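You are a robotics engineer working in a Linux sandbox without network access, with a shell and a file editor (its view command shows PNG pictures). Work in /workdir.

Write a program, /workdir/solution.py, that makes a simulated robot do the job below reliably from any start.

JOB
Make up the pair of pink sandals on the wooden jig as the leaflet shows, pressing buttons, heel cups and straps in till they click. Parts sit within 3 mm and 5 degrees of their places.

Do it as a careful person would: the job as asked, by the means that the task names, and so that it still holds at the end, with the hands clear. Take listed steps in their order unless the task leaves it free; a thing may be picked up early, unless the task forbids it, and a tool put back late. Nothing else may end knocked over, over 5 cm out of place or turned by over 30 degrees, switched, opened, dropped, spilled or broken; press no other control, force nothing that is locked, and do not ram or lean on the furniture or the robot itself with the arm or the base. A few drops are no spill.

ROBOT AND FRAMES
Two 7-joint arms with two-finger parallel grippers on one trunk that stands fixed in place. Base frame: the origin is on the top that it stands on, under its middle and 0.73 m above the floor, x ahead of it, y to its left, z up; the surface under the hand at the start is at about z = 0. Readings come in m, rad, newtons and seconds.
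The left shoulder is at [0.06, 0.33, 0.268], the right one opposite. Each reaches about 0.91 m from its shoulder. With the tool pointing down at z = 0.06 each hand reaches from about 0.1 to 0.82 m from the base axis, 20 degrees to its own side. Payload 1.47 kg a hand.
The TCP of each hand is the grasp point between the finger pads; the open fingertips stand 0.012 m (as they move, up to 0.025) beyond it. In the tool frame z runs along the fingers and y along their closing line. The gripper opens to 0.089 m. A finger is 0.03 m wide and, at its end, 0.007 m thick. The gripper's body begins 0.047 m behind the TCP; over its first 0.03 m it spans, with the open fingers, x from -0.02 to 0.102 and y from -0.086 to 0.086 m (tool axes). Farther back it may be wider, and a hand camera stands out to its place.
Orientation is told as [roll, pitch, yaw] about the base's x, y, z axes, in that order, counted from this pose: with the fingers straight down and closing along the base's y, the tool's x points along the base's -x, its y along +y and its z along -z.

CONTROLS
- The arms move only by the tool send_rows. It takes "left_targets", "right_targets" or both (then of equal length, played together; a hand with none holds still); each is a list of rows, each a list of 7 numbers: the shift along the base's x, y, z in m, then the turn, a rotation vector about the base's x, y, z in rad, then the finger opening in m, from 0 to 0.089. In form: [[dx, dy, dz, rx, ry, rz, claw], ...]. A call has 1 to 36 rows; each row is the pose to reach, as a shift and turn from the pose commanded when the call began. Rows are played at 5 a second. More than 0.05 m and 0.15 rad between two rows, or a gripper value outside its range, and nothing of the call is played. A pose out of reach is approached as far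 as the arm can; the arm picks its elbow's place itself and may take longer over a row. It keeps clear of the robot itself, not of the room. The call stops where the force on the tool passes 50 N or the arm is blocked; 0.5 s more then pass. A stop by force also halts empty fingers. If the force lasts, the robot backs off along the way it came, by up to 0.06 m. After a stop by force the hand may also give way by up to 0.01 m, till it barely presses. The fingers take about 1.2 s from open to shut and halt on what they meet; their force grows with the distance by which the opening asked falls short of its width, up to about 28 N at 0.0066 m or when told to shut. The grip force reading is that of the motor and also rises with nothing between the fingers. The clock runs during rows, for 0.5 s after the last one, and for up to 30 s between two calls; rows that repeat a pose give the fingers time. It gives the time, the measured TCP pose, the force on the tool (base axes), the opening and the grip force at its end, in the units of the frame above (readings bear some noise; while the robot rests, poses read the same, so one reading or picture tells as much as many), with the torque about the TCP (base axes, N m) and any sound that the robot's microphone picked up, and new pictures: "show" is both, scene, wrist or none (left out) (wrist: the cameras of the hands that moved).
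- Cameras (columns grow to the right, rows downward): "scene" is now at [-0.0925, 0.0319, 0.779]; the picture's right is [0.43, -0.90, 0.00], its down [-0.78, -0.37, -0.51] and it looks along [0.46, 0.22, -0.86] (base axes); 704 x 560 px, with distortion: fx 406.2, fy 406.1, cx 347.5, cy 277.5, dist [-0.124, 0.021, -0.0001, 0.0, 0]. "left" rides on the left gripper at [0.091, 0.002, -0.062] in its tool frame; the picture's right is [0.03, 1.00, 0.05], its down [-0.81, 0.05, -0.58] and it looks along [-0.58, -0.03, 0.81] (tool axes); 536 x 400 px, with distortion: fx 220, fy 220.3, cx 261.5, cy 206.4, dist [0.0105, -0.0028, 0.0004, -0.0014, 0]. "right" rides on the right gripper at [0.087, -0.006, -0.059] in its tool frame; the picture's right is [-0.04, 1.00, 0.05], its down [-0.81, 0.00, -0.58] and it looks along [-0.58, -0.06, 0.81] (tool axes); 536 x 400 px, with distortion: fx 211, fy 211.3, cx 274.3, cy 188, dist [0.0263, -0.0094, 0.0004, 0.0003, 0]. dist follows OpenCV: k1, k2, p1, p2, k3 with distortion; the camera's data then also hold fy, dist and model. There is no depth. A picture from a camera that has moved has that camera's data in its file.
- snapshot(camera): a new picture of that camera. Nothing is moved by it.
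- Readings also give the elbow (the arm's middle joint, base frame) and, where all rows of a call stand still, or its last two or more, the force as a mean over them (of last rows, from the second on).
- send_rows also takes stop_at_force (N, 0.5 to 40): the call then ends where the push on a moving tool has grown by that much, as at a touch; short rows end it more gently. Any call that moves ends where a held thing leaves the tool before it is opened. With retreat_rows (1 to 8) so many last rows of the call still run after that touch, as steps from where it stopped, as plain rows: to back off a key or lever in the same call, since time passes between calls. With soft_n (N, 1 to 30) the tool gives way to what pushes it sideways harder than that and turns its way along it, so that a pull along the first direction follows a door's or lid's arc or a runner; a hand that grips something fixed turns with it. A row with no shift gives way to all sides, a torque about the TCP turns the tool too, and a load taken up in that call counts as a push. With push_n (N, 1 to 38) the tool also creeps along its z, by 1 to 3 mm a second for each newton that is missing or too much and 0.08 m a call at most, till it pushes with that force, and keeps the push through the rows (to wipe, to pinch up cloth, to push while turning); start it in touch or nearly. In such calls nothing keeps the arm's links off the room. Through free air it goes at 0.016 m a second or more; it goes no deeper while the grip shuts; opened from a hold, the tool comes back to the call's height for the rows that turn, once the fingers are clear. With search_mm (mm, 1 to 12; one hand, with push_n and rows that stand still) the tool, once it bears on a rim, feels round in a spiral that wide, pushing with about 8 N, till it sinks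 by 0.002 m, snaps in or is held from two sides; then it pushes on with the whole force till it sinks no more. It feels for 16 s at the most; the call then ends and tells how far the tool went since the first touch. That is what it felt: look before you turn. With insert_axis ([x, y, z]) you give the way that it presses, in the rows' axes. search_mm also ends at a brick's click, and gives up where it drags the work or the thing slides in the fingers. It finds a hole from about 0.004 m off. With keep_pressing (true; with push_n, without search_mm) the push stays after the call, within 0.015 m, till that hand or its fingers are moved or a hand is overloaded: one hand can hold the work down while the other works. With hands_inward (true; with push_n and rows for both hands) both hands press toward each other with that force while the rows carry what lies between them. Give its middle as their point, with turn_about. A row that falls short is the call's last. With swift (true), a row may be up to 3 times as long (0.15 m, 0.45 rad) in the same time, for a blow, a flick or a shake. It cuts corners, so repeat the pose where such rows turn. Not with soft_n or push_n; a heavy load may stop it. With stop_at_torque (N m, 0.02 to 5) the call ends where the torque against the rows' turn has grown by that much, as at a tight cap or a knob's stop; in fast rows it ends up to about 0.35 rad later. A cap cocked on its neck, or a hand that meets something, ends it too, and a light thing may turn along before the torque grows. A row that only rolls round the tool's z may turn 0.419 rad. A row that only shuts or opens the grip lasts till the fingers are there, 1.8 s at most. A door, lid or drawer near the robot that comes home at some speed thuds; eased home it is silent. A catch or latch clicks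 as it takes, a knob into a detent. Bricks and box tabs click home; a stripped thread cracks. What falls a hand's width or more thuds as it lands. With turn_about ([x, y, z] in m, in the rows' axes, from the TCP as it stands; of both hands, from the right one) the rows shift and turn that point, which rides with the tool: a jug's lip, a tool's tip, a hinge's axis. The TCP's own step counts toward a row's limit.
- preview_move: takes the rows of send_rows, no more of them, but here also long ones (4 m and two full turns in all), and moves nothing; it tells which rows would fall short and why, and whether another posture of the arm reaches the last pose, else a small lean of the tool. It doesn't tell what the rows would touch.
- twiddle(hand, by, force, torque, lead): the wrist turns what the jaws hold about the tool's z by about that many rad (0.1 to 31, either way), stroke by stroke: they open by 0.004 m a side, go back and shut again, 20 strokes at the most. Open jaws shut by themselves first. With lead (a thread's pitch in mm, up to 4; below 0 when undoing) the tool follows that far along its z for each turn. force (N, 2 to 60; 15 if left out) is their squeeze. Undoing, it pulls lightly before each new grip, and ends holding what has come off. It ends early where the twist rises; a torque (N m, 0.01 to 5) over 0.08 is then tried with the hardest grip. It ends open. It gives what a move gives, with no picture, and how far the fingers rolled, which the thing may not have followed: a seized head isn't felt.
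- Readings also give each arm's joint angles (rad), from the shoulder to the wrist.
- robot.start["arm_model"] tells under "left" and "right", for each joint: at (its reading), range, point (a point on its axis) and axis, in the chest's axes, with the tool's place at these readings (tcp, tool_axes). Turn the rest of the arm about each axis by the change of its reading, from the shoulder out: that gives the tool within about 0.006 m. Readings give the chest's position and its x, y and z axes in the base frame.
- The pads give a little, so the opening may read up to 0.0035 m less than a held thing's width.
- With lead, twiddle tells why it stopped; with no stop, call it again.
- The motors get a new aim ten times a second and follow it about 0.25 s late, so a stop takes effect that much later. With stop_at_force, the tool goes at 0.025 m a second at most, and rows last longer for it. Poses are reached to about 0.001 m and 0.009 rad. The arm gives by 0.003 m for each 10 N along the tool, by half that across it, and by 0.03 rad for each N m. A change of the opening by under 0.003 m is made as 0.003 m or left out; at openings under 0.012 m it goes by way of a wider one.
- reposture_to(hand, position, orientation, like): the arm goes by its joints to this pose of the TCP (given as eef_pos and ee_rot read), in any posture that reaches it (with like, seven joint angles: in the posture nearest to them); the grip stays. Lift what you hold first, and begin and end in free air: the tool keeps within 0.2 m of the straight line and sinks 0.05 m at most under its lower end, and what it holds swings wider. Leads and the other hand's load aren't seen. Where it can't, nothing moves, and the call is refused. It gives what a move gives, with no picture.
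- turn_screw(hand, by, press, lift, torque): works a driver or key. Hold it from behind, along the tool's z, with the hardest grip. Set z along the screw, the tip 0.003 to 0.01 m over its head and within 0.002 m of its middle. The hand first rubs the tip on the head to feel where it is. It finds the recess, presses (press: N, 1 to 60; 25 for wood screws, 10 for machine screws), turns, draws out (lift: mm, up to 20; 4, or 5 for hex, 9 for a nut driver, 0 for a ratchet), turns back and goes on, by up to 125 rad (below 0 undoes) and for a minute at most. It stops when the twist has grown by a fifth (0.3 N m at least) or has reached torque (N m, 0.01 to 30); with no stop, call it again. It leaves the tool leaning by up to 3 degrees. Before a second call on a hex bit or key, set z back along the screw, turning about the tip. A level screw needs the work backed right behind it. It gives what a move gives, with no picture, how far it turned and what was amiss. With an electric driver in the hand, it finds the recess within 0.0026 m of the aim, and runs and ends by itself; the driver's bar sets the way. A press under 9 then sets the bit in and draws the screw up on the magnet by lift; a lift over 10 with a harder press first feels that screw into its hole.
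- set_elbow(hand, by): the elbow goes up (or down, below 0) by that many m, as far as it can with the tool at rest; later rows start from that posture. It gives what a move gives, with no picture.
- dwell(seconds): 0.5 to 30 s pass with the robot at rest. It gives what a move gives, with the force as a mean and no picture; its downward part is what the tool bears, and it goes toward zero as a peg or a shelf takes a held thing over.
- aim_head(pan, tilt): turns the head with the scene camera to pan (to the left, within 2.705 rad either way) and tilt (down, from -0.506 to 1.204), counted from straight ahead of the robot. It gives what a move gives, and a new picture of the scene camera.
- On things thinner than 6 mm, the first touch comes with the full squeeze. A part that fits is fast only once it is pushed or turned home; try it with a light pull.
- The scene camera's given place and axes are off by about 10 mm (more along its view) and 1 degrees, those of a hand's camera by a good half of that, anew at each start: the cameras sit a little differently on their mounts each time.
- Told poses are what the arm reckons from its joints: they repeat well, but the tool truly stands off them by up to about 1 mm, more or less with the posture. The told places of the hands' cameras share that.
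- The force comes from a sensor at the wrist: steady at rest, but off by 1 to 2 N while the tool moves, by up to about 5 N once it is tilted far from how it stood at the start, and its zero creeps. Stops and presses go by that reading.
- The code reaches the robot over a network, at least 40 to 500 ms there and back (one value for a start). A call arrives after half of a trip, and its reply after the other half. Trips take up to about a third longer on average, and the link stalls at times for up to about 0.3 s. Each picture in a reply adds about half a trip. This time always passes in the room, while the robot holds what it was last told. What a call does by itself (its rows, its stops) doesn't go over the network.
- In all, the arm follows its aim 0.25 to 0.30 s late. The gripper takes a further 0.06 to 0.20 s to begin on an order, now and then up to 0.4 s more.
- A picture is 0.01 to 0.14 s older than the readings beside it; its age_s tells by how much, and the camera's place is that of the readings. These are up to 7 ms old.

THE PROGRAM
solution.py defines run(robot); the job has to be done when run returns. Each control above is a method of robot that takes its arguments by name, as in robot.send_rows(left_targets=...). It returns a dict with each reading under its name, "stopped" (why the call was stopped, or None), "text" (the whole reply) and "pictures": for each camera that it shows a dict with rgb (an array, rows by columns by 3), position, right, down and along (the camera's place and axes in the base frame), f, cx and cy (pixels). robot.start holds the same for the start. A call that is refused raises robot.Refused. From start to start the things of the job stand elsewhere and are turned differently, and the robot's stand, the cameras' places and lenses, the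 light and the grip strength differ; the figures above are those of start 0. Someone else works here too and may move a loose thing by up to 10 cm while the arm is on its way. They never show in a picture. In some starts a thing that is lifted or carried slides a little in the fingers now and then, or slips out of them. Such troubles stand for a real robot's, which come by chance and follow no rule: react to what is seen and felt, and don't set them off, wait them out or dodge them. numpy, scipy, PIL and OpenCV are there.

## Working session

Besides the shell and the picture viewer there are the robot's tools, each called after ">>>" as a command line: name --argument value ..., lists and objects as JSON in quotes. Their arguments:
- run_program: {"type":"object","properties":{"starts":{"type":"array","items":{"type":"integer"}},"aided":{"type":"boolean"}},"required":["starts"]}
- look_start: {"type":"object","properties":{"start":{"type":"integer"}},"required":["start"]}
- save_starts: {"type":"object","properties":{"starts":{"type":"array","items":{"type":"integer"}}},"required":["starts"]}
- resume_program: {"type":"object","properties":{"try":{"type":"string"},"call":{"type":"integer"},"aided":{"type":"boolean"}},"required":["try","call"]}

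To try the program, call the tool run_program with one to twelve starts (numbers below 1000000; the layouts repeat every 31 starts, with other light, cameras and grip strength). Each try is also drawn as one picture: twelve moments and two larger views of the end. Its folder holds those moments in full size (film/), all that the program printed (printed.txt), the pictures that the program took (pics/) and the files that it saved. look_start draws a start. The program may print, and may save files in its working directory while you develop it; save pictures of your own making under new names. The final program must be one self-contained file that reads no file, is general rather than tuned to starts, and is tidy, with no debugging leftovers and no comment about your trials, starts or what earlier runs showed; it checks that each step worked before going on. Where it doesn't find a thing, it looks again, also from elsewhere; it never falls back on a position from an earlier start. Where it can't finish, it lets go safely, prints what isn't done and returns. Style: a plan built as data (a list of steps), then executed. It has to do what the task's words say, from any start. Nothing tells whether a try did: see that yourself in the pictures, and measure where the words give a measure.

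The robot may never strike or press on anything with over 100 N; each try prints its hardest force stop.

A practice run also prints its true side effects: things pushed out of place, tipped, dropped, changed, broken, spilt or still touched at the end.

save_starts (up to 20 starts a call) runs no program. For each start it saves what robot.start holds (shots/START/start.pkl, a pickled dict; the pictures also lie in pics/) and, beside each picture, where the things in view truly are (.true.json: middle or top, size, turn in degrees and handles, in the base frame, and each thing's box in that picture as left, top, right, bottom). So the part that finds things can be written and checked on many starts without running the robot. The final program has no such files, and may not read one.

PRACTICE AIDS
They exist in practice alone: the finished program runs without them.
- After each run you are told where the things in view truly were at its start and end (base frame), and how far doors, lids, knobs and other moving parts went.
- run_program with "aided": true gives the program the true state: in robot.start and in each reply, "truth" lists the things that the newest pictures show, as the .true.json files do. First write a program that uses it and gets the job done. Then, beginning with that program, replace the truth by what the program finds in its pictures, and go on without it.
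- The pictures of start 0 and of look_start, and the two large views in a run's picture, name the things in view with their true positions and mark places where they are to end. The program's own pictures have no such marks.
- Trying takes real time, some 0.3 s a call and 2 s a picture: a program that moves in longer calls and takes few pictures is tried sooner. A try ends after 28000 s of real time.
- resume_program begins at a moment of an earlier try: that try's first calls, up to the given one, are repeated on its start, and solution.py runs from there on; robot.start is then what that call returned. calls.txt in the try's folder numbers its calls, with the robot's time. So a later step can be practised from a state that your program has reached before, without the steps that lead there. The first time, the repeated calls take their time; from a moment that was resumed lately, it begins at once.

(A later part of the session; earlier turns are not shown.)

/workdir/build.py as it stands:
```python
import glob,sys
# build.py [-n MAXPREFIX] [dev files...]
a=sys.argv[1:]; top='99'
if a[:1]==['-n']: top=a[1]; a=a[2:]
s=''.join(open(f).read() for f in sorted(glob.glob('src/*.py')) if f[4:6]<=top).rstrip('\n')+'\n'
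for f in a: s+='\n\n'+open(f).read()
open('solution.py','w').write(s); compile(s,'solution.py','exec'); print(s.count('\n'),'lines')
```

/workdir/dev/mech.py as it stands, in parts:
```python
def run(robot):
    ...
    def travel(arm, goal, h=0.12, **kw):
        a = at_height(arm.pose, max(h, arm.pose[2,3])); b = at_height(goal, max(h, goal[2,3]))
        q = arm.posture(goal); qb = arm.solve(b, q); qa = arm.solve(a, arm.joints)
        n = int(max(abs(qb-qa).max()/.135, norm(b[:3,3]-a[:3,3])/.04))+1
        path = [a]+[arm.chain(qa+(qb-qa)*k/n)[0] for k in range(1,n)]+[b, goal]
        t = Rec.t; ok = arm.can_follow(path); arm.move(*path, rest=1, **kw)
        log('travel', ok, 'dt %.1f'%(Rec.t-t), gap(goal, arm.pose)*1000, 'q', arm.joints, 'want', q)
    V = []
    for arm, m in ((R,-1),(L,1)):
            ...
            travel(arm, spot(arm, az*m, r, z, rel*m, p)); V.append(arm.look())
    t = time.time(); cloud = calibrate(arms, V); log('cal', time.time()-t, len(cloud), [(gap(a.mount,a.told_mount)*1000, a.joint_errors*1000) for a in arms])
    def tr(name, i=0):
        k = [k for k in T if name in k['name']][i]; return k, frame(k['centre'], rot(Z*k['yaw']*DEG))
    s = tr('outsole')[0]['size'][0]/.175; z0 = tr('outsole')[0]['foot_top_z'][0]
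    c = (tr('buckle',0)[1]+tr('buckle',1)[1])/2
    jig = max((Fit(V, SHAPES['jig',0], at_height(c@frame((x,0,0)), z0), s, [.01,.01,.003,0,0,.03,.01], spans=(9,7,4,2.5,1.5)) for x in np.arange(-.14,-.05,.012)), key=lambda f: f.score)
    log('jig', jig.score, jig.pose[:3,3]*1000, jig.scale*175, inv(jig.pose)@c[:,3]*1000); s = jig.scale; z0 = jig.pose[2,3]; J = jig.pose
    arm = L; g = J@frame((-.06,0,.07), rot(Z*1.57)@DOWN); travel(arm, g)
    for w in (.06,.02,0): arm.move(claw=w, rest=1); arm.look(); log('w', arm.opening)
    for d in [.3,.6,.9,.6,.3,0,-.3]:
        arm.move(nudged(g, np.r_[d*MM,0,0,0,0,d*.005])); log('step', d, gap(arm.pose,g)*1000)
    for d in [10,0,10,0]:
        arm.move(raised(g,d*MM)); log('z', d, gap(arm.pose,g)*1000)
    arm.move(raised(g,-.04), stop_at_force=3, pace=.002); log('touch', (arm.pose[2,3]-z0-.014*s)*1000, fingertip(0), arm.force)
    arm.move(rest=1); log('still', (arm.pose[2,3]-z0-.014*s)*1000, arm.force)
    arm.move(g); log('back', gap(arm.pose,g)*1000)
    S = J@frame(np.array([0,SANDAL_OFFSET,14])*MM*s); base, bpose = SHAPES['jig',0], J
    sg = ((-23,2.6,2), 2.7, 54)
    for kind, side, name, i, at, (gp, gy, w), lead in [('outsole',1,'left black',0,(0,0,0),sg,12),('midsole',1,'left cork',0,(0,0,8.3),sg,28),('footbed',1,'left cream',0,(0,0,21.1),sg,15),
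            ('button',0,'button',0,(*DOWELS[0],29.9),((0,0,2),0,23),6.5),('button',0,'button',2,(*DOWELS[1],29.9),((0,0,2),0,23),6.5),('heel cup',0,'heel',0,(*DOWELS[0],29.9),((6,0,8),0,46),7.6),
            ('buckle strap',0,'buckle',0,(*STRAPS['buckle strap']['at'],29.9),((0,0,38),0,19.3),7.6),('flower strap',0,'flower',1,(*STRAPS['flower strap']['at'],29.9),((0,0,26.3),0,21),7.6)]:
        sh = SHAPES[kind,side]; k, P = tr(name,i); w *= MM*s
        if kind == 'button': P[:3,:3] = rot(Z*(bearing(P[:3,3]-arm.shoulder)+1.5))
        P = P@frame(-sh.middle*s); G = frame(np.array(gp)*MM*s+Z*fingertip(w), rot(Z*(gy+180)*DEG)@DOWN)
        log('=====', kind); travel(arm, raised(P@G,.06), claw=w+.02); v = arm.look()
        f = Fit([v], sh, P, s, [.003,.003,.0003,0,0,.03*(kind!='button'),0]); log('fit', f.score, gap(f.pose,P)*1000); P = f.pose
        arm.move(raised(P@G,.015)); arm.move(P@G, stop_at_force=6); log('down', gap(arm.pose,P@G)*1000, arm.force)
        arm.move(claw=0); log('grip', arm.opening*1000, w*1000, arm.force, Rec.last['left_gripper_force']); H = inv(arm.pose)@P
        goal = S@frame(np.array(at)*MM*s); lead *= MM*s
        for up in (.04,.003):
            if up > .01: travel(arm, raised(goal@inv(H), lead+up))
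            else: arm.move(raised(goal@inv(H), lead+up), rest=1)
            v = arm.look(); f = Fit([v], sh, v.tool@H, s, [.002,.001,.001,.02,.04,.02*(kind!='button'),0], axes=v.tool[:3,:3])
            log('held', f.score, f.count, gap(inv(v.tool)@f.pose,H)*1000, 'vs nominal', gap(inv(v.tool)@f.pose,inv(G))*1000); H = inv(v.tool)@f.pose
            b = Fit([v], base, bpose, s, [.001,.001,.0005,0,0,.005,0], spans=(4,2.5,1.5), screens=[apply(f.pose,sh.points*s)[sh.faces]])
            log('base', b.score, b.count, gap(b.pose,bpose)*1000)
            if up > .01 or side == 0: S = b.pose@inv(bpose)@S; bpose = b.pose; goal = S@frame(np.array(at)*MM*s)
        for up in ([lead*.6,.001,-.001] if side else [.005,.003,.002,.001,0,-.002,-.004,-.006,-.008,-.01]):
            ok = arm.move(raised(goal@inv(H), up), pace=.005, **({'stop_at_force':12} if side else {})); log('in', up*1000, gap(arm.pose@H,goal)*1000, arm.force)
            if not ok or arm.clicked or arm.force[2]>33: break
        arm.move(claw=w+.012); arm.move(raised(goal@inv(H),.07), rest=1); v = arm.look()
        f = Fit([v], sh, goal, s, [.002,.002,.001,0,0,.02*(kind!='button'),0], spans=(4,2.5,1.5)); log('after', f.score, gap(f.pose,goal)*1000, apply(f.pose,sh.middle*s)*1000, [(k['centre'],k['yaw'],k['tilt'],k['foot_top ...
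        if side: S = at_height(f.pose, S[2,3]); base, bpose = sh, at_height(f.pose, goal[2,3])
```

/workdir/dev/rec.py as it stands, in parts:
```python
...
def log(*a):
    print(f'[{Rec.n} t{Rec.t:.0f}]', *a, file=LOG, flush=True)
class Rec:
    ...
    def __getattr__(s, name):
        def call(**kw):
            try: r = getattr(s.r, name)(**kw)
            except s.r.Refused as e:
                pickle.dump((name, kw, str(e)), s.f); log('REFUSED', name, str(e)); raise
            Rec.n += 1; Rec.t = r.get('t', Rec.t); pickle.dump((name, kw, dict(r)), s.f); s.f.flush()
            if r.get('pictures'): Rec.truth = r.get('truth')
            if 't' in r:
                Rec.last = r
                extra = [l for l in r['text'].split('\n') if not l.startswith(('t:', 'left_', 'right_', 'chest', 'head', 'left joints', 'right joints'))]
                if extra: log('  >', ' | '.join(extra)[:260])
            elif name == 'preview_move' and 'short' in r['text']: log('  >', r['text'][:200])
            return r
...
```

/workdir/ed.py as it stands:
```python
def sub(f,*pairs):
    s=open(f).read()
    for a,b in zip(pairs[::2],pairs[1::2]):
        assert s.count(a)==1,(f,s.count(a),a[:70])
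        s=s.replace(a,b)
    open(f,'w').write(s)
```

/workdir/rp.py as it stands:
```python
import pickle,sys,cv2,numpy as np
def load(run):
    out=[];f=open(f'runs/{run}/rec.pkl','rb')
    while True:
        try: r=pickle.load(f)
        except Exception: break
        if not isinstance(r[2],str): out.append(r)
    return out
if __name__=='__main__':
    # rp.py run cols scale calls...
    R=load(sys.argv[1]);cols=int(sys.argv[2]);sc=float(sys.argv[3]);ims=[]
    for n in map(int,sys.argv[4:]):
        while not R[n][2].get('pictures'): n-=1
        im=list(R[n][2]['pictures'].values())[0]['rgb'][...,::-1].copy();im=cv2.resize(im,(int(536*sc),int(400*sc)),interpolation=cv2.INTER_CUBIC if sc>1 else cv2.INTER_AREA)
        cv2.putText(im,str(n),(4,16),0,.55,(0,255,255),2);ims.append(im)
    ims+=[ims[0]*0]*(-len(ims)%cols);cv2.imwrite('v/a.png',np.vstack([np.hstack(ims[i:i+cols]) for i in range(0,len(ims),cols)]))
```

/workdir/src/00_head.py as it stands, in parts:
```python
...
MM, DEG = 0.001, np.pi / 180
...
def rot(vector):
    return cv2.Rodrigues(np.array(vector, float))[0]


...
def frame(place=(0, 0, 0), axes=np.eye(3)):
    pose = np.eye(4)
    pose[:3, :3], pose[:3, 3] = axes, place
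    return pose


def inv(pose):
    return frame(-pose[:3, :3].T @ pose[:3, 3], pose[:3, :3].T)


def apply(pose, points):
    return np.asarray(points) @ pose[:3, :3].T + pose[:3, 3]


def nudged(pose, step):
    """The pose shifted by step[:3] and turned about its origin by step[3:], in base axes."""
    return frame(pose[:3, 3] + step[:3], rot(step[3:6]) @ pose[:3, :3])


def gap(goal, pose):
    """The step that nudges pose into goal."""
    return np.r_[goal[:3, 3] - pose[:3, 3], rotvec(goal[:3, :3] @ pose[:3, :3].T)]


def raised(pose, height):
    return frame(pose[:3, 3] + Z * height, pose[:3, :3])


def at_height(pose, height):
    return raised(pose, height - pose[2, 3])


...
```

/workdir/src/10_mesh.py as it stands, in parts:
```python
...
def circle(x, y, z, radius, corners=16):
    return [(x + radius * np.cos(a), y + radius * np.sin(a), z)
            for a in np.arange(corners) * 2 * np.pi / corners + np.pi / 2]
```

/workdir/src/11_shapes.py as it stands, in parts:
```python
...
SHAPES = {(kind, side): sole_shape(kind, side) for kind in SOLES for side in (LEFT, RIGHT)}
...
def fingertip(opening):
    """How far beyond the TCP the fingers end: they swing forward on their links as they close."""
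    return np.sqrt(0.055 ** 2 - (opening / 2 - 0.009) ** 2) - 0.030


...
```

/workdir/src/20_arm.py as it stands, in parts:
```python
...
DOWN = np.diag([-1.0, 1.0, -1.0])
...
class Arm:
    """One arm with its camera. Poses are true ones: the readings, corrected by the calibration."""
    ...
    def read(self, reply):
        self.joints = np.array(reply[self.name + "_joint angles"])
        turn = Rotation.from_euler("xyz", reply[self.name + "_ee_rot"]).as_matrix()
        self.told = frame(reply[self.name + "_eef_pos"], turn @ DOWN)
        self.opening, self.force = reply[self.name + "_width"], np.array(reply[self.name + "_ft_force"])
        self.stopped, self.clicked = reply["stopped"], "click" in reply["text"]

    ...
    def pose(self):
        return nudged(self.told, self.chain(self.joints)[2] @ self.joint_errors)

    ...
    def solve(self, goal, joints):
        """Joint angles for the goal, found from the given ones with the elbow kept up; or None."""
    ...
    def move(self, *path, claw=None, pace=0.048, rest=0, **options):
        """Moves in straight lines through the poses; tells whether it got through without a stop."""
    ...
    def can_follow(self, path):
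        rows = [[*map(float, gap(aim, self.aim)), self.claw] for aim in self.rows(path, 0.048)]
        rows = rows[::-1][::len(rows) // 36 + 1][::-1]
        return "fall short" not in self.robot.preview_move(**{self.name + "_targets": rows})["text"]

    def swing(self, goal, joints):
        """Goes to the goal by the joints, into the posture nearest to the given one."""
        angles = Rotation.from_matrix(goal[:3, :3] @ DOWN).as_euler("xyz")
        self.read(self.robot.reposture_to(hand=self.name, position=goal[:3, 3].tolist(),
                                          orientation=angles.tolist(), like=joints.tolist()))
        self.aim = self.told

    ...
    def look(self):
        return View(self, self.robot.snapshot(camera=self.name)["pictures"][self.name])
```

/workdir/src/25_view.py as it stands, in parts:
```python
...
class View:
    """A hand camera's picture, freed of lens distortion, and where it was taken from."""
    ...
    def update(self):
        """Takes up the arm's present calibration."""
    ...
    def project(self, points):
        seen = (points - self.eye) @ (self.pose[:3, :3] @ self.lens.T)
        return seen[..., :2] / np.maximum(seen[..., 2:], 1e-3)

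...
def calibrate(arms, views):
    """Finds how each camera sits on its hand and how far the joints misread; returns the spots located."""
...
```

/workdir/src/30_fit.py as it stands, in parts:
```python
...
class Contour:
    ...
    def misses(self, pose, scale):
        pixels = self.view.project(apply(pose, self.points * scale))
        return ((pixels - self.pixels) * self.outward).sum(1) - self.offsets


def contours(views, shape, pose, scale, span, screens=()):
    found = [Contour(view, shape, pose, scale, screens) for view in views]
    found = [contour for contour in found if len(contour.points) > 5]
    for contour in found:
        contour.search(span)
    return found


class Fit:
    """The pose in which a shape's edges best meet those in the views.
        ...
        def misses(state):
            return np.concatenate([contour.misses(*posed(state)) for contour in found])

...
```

View /workdir/v/a.png

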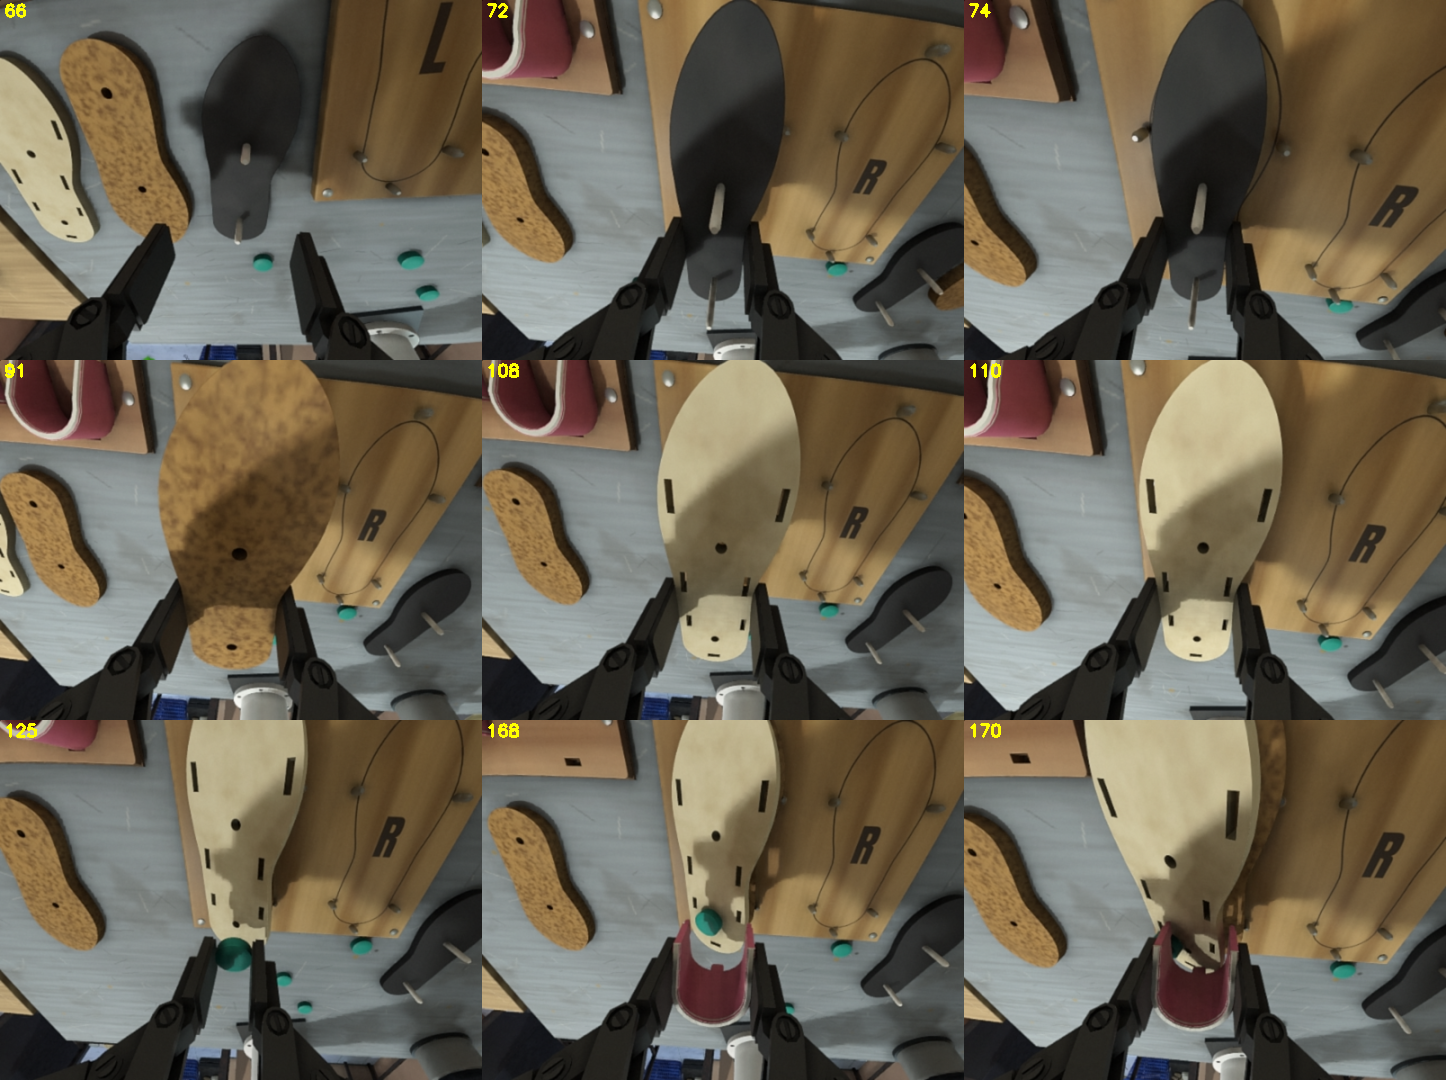

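```bash
cd /workdir
cat > dev/replay.py <<'E'
import pickle,sys,glob,time
from rp import load
for f in sorted(glob.glob('src/*.py')): exec(open(f).read())
np.set_printoptions(suppress=True,precision=2,linewidth=200)
def replay(run,ncal):
    R=load(run)
    class Rb: start=R[0][2]
    arms={n:Arm(Rb,n) for n in('left','right')};V={}
    for n,(name,kw,r) in enumerate(R):
        if 't' in r:
            for a in arms.values(): a.read(r)
        if name=='snapshot' and kw['camera'] in arms: V[n]=View(arms[kw['camera']],r['pictures'][kw['camera']]);V[n].truth=r.get('truth');V[n].n=n
    cloud=calibrate(list(arms.values()),list(V.values())[:ncal])
    return R,arms,V,cloud
def overlay(V,shape,pose,scale,size=400,screens=()):
    out=[]
    for v in V:
        u=v.project(apply(pose,shape.points*scale)).clip([0,0],[536,400]);c=(u.min(0)+u.max(0))/2;r=np.ptp(u,axis=0).max()/2+6;k=size/2/r
        M=np.array([[k,0,size/2-k*c[0]],[0,k,size/2-k*c[1]]]);im=cv2.warpAffine(v.raw[...,::-1].copy(),M,(size,size),flags=cv2.INTER_CUBIC)
        for q in contours([v],shape,pose,scale,2,screens):
            for p,sg in zip(q.pixels,q.signed): cv2.circle(im,tuple(np.round((M@np.r_[p,1])*8).astype(int)),8,(0,255,0) if sg else (255,255,0),-1,cv2.LINE_AA,3)
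        out.append(im)
    return out
def sheet(ims,f='v/a.png',cols=4):
    ims=ims+[ims[0]*0]*(-len(ims)%cols);cv2.imwrite(f,np.vstack([np.hstack(ims[i:i+cols]) for i in range(0,len(ims),cols)]))
E
cat > t4.py <<'E'
exec(open('dev/replay.py').read())
R,arms,V,cloud=replay('006_start27',12); s=178.6/175
ims=[]
for n,kind in((72,'outsole'),(74,'outsole'),(108,'footbed'),(110,'footbed'),(91,'midsole'),(93,'midsole')):
    v=V[n];sh=SHAPES[kind,1];w=54*MM*s
    G=frame(np.array((-23,2.6,2))*MM*s+Z*fingertip(w),rot(Z*182.7*DEG)@DOWN);P=v.tool@inv(G)
    best=None
    for sx in (1,1.03,1.06,1.1):
      x=np.r_[np.zeros(6),sx,v.opening/.056,sx]
      def posed(x): return P@frame(x[:3],rot(x[3:6])),s*x[6:]
      for span in(12,8,6,4,3,2,1.5):
        c=contours([v],sh,*posed(x),span)[0];x0=np.r_[np.zeros(6),1,1,1]
        x=least_squares(lambda x:np.r_[c.misses(*posed(x))*np.sqrt(c.clarity),(x-x0)/np.r_[[.004]*3,[.06]*3,.5,.5,.5]],x,loss='cauchy',f_scale=span/4).x
      sc=(np.minimum(c.clarity*3,1)*np.exp(-(c.misses(*posed(x))/.8)**2)).mean()
      if best is None or sc>best[0]: best=sc,x
    sc,x=best;print(n,kind,round(sc,2),x[:6]*1000,x[6:].round(3)*100,v.opening/.056)
    t=[k for k in v.truth if 'left' in k['name'] and kind in k['name']][0];print('   ',t['centre'],t['yaw'],t['tilt'],t['size'],apply(posed(x)[0],sh.middle*posed(x)[1])*1000,apply(P,sh.middle*s)*1000)
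    ims+=overlay([v],sh,*posed(x),size=500)
sheet(ims,cols=3)
E
OMP_NUM_THREADS=1 python3 t4.py
```

```text
72 outsole 0.19 [ -3.23   4.77   0.66 198.62 -46.6  -34.94] [118.6  76.2 102. ] 0.6875
    [0.477, 0.308, 0.079] -13.0 0 [0.179, 0.072, 0.037] [472.94 309.6   81.29] [476.73 307.65  80.67]
74 outsole 0.28 [ 12.65   5.5   -0.14 115.13  42.35 -26.55] [ 92.8  75.4 143.4] 0.6875
    [0.477, 0.307, 0.043] -13.0 2 [0.179, 0.072, 0.037] [490.88 305.63  52.38] [477.04 306.64  44.58]
108 footbed 0.33 [  1.03   3.4   -0.94 -42.99  28.49   3.91] [101.6  79.7  86.7] 0.8464285714285714
    [0.476, 0.308, 0.09] -12.0 1 [0.179, 0.072, 0.009] [477.85 310.76  89.81] [475.92 307.56  91.39]
110 footbed 0.18 [ -0.47   2.23   0.31 -54.84  11.92 -60.36] [ 96.4  86.2 104.9] 0.8464285714285714
    [0.475, 0.311, 0.055] -12.0 2 [0.179, 0.072, 0.009] [474.91 312.32  56.52] [474.77 309.82  56.  ]
91 midsole 0.6 [0.04 5.52 0.04 1.35 1.11 8.91] [104.3 104.  100.7] 0.9982142857142856
    [0.478, 0.307, 0.092] -13.0 0 [0.179, 0.072, 0.013] [479.03 311.99  91.93] [477.7  306.64  91.89]
93 midsole 0.54 [0.02 5.52 0.05 4.67 0.64 9.53] [104.2 103.8 101.1] 0.9982142857142856
    [0.477, 0.307, 0.056] -13.0 0 [0.179, 0.072, 0.013] [477.97 311.44  55.73] [476.67 306.1   55.64]
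```

View /workdir/v/a.png

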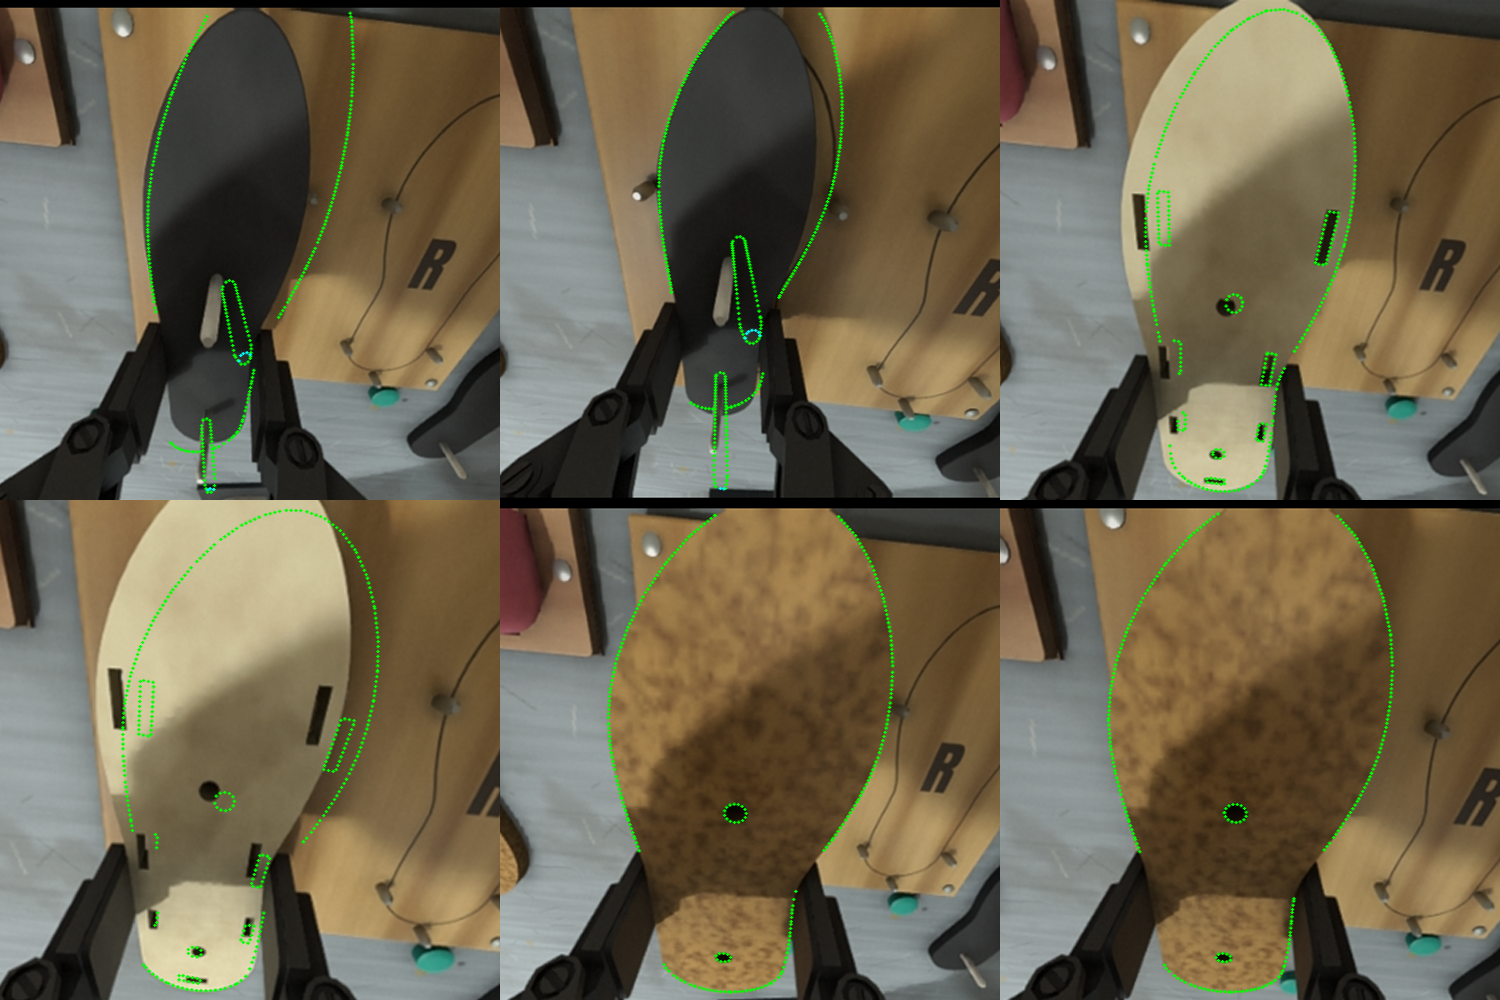

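```bash
cd /workdir && python3 - <<'E'
import ed
ed.sub('dev/replay.py',"    return R,arms,V,cloud","    for v in V.values(): v.update()\n    return R,arms,V,cloud")
E
OMP_NUM_THREADS=1 python3 t4.py
```

```text
72 outsole 0.81 [ 0.58  1.69 -0.5   4.27  1.45 13.44] [99.2 68.2 98.8] 0.6875
    [0.477, 0.308, 0.079] -13.0 0 [0.179, 0.072, 0.037] [477.56 308.54  79.74] [476.61 307.12  80.47]
74 outsole 0.71 [ 0.65  1.72 -0.55  6.57  1.84 12.89] [99.2 68.2 99. ] 0.6875
    [0.477, 0.307, 0.043] -13.0 2 [0.179, 0.072, 0.037] [477.93 307.44  43.73] [476.89 306.03  44.43]
108 footbed 0.79 [ 0.44  1.25 -0.46 10.81 -0.52 11.46] [99.8 84.4 93.3] 0.8464285714285714
    [0.476, 0.308, 0.09] -12.0 1 [0.179, 0.072, 0.009] [476.51 308.12  90.4 ] [475.82 307.06  91.17]
110 footbed 0.88 [ 0.44  1.27 -0.46 12.23 -0.19 11.37] [99.8 84.4 93.1] 0.8464285714285714
    [0.475, 0.311, 0.055] -12.0 2 [0.179, 0.072, 0.009] [475.38 310.36  55.08] [474.63 309.27  55.82]
91 midsole 0.59 [ 0.08  0.79 -0.05  3.02  0.71  2.61] [100.7 100.3  98.9] 0.9982142857142856
    [0.478, 0.307, 0.092] -13.0 0 [0.179, 0.072, 0.013] [477.85 306.87  91.55] [477.59 306.13  91.68]
93 midsole 0.56 [ 0.06  0.78 -0.04  7.42  0.49  3.18] [100.6 100.2  99.1] 0.9982142857142856
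    [0.477, 0.307, 0.056] -13.0 0 [0.179, 0.072, 0.013] [476.77 306.25  55.36] [476.53 305.55  55.47]
```

View /workdir/v/a.png

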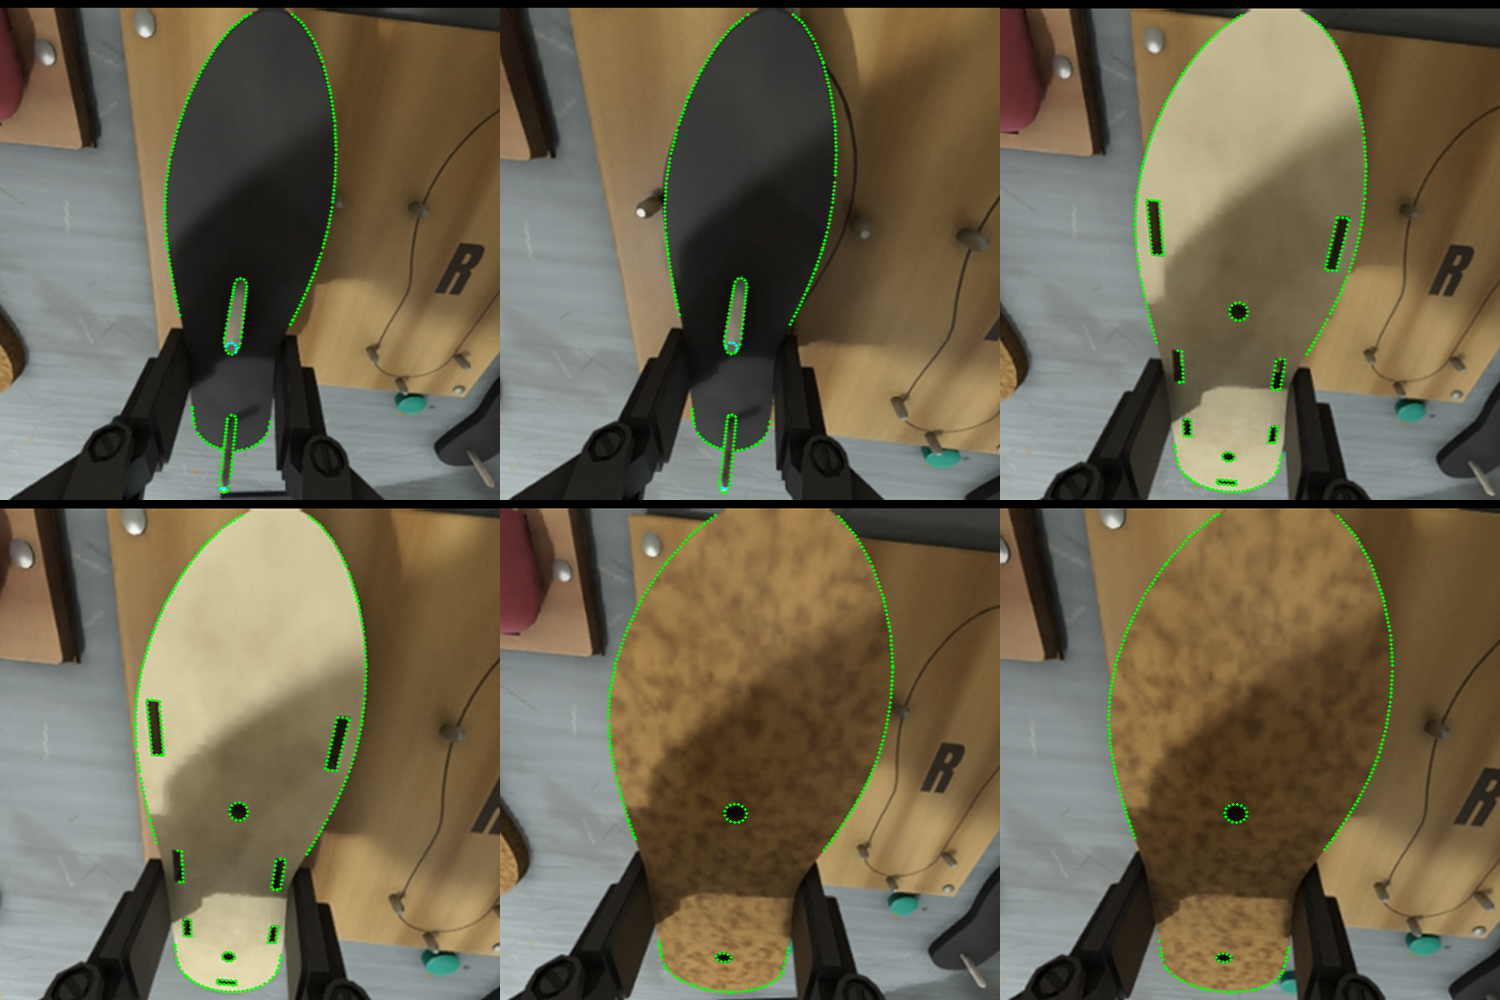

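```bash
cd /workdir && python3 - <<'E'
import ed
ed.sub('dev/rec.py',"'chest', 'head',","'chest', 'head', 'stops so',")
ed.sub('dev/mech.py',"t = Rec.t; ok = arm.can_follow(path); arm.move(*path, rest=1, **kw)","""t = Rec.t; ok = arm.can_follow(path)
        if not ok: arm.move(at_height(a,max(a[2,3],.2))); b = at_height(b,max(b[2,3],.2)); arm.swing(b, arm.solve(b,qb)); path = [goal]
        arm.move(*path, rest=1, **kw)""",
"""    arm = L; g = J@frame((-.06,0,.07), rot(Z*1.57)@DOWN); travel(arm, g)
    for w in (.06,.02,0): arm.move(claw=w, rest=1); arm.look(); log('w', arm.opening)
    for d in [.3,.6,.9,.6,.3,0,-.3]:
        arm.move(nudged(g, np.r_[d*MM,0,0,0,0,d*.005])); log('step', d, gap(arm.pose,g)*1000)
    for d in [10,0,10,0]:
        arm.move(raised(g,d*MM)); log('z', d, gap(arm.pose,g)*1000)
    arm.move(raised(g,-.04), stop_at_force=3, pace=.002); log('touch', (arm.pose[2,3]-z0-.014*s)*1000, fingertip(0), arm.force)
    arm.move(rest=1); log('still', (arm.pose[2,3]-z0-.014*s)*1000, arm.force)
    arm.move(g); log('back', gap(arm.pose,g)*1000)
""","    arm = L\n",
"('button',0,'button',2,","('button',0,'button',3,",
"arm.move(claw=0); log('grip'","arm.move(claw=w-(.004 if side or kind=='heel cup' else .008)); arm.move(); sv = s*np.r_[1,arm.opening/(w+.0009) if kind in ('outsole','footbed') else 1,1]; log('grip'",
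"Fit([v], sh, v.tool@H, s,","Fit([v], sh, v.tool@H, sv,",
"        for up in ([lead*.6,.001,-.001] if side else [.005,.003,.002,.001,0,-.002,-.004,-.006,-.008,-.01]):",
"""        if (kind,i) == ('button',3):
            for F in (10,20,30,38):
                arm.move(push_n=F, rest=3); log('push', F, gap(arm.pose@H,goal)*1000, arm.force)
                if arm.clicked: break
        for up in ([lead*.6,.001,-.001] if side else [] if (kind,i) == ('button',3) else [.005,.003,.002,.001,0,-.001,-.002,-.003,-.004,-.006,-.008,-.01]):""",
"if not ok or arm.clicked or arm.force[2]>33: break","if not ok or arm.force[2]>33: break",
"        arm.move(claw=w+.012);","        arm.look(); arm.move(claw=w+.012);")
E
python3 build.py dev/rec.py dev/mech.py
```

```text
711 lines
```

>>> run_program --starts '[27]' --aided true

```text
start 27: the program ran to its end; ended at 285 s after 232 calls; force stops 0; side effects: none; picture: runs/007_start27/film.png
truly, at the start (base frame, m): left black outsole middle [0.433, 0.44, 0.013], turned -23.0 degrees; left cork midsole middle [0.298, 0.004, 0.001], turned 167.0 degrees; left cream footbed middle [0.48, 0.616, -0.001], turned -26.0 degrees; right black outsole middle [0.291, 0.101, 0.013], turned -23.0 degrees; right cork midsole middle [0.458, 0.529, 0.001], turned 163.0 degrees; right cream footbed middle [0.278, -0.098, -0.001], turned 10.0 degrees; teal cushion button middle [0.3, 0.461, -0.001], turned -19.0 degrees; teal cushion button middle [0.182, 0.265, -0.001], turned 148.0 degrees; pink heel cup middle [0.583, 0.416, 0.02], turned -13.0 degrees; pink buckle strap middle [0.607, 0.497, 0.026], turned -13.0 degrees; pink flower strap middle [0.741, 0.479, 0.005], turned 164.0 degrees; teal cushion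 button middle [0.314, 0.189, -0.001], turned 161.0 degrees; teal cushion button middle [0.261, 0.294, -0.001], turned 139.0 degrees; pink heel cup middle [0.54, -0.114, 0.016], turned 164.0 degrees; pink buckle strap middle [0.484, -0.039, 0.026], turned -13.0 degrees; pink flower strap middle [0.463, -0.129, 0.02], turned -13.0 degrees
truly, at the end (base frame, m): left black outsole middle [0.477, 0.307, 0.027], turned -14.0 degrees; left cork midsole middle [0.303, 0.004, 0.001], turned 170.0 degrees; left cream footbed middle [0.477, 0.308, 0.023], turned -14.0 degrees; right black outsole middle [0.291, 0.101, 0.013], turned -23.0 degrees; right cork midsole middle [0.458, 0.529, 0.001], turned 163.0 degrees; right cream footbed middle [0.278, -0.098, -0.001], turned 10.0 degrees; teal cushion button middle [0.419, 0.322, 0.047], turned -146.0 degrees; teal cushion button middle [0.182, 0.265, -0.001], turned 148.0 degrees; pink heel cup middle [0.42, 0.323, 0.042], turned -13.0 degrees; pink buckle strap middle [0.455, 0.315, 0.046], turned -17.0 degrees; pink flower strap middle [0.741, 0.479, 0.005], turned 164.0 degrees; teal cushion button middle [0.314, 0.189, -0.001], turned 161.0 degrees; teal cushion button middle [0.495, 0.303, 0.046], turned 51.0 degrees; pink heel cup middle [0.54, -0.114, 0.016], turned 164.0 degrees; pink buckle strap middle [0.484, -0.039, 0.026], turned -13.0 degrees; pink flower strap middle [0.553, 0.112, 0.005], turned -32.0 degrees
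```

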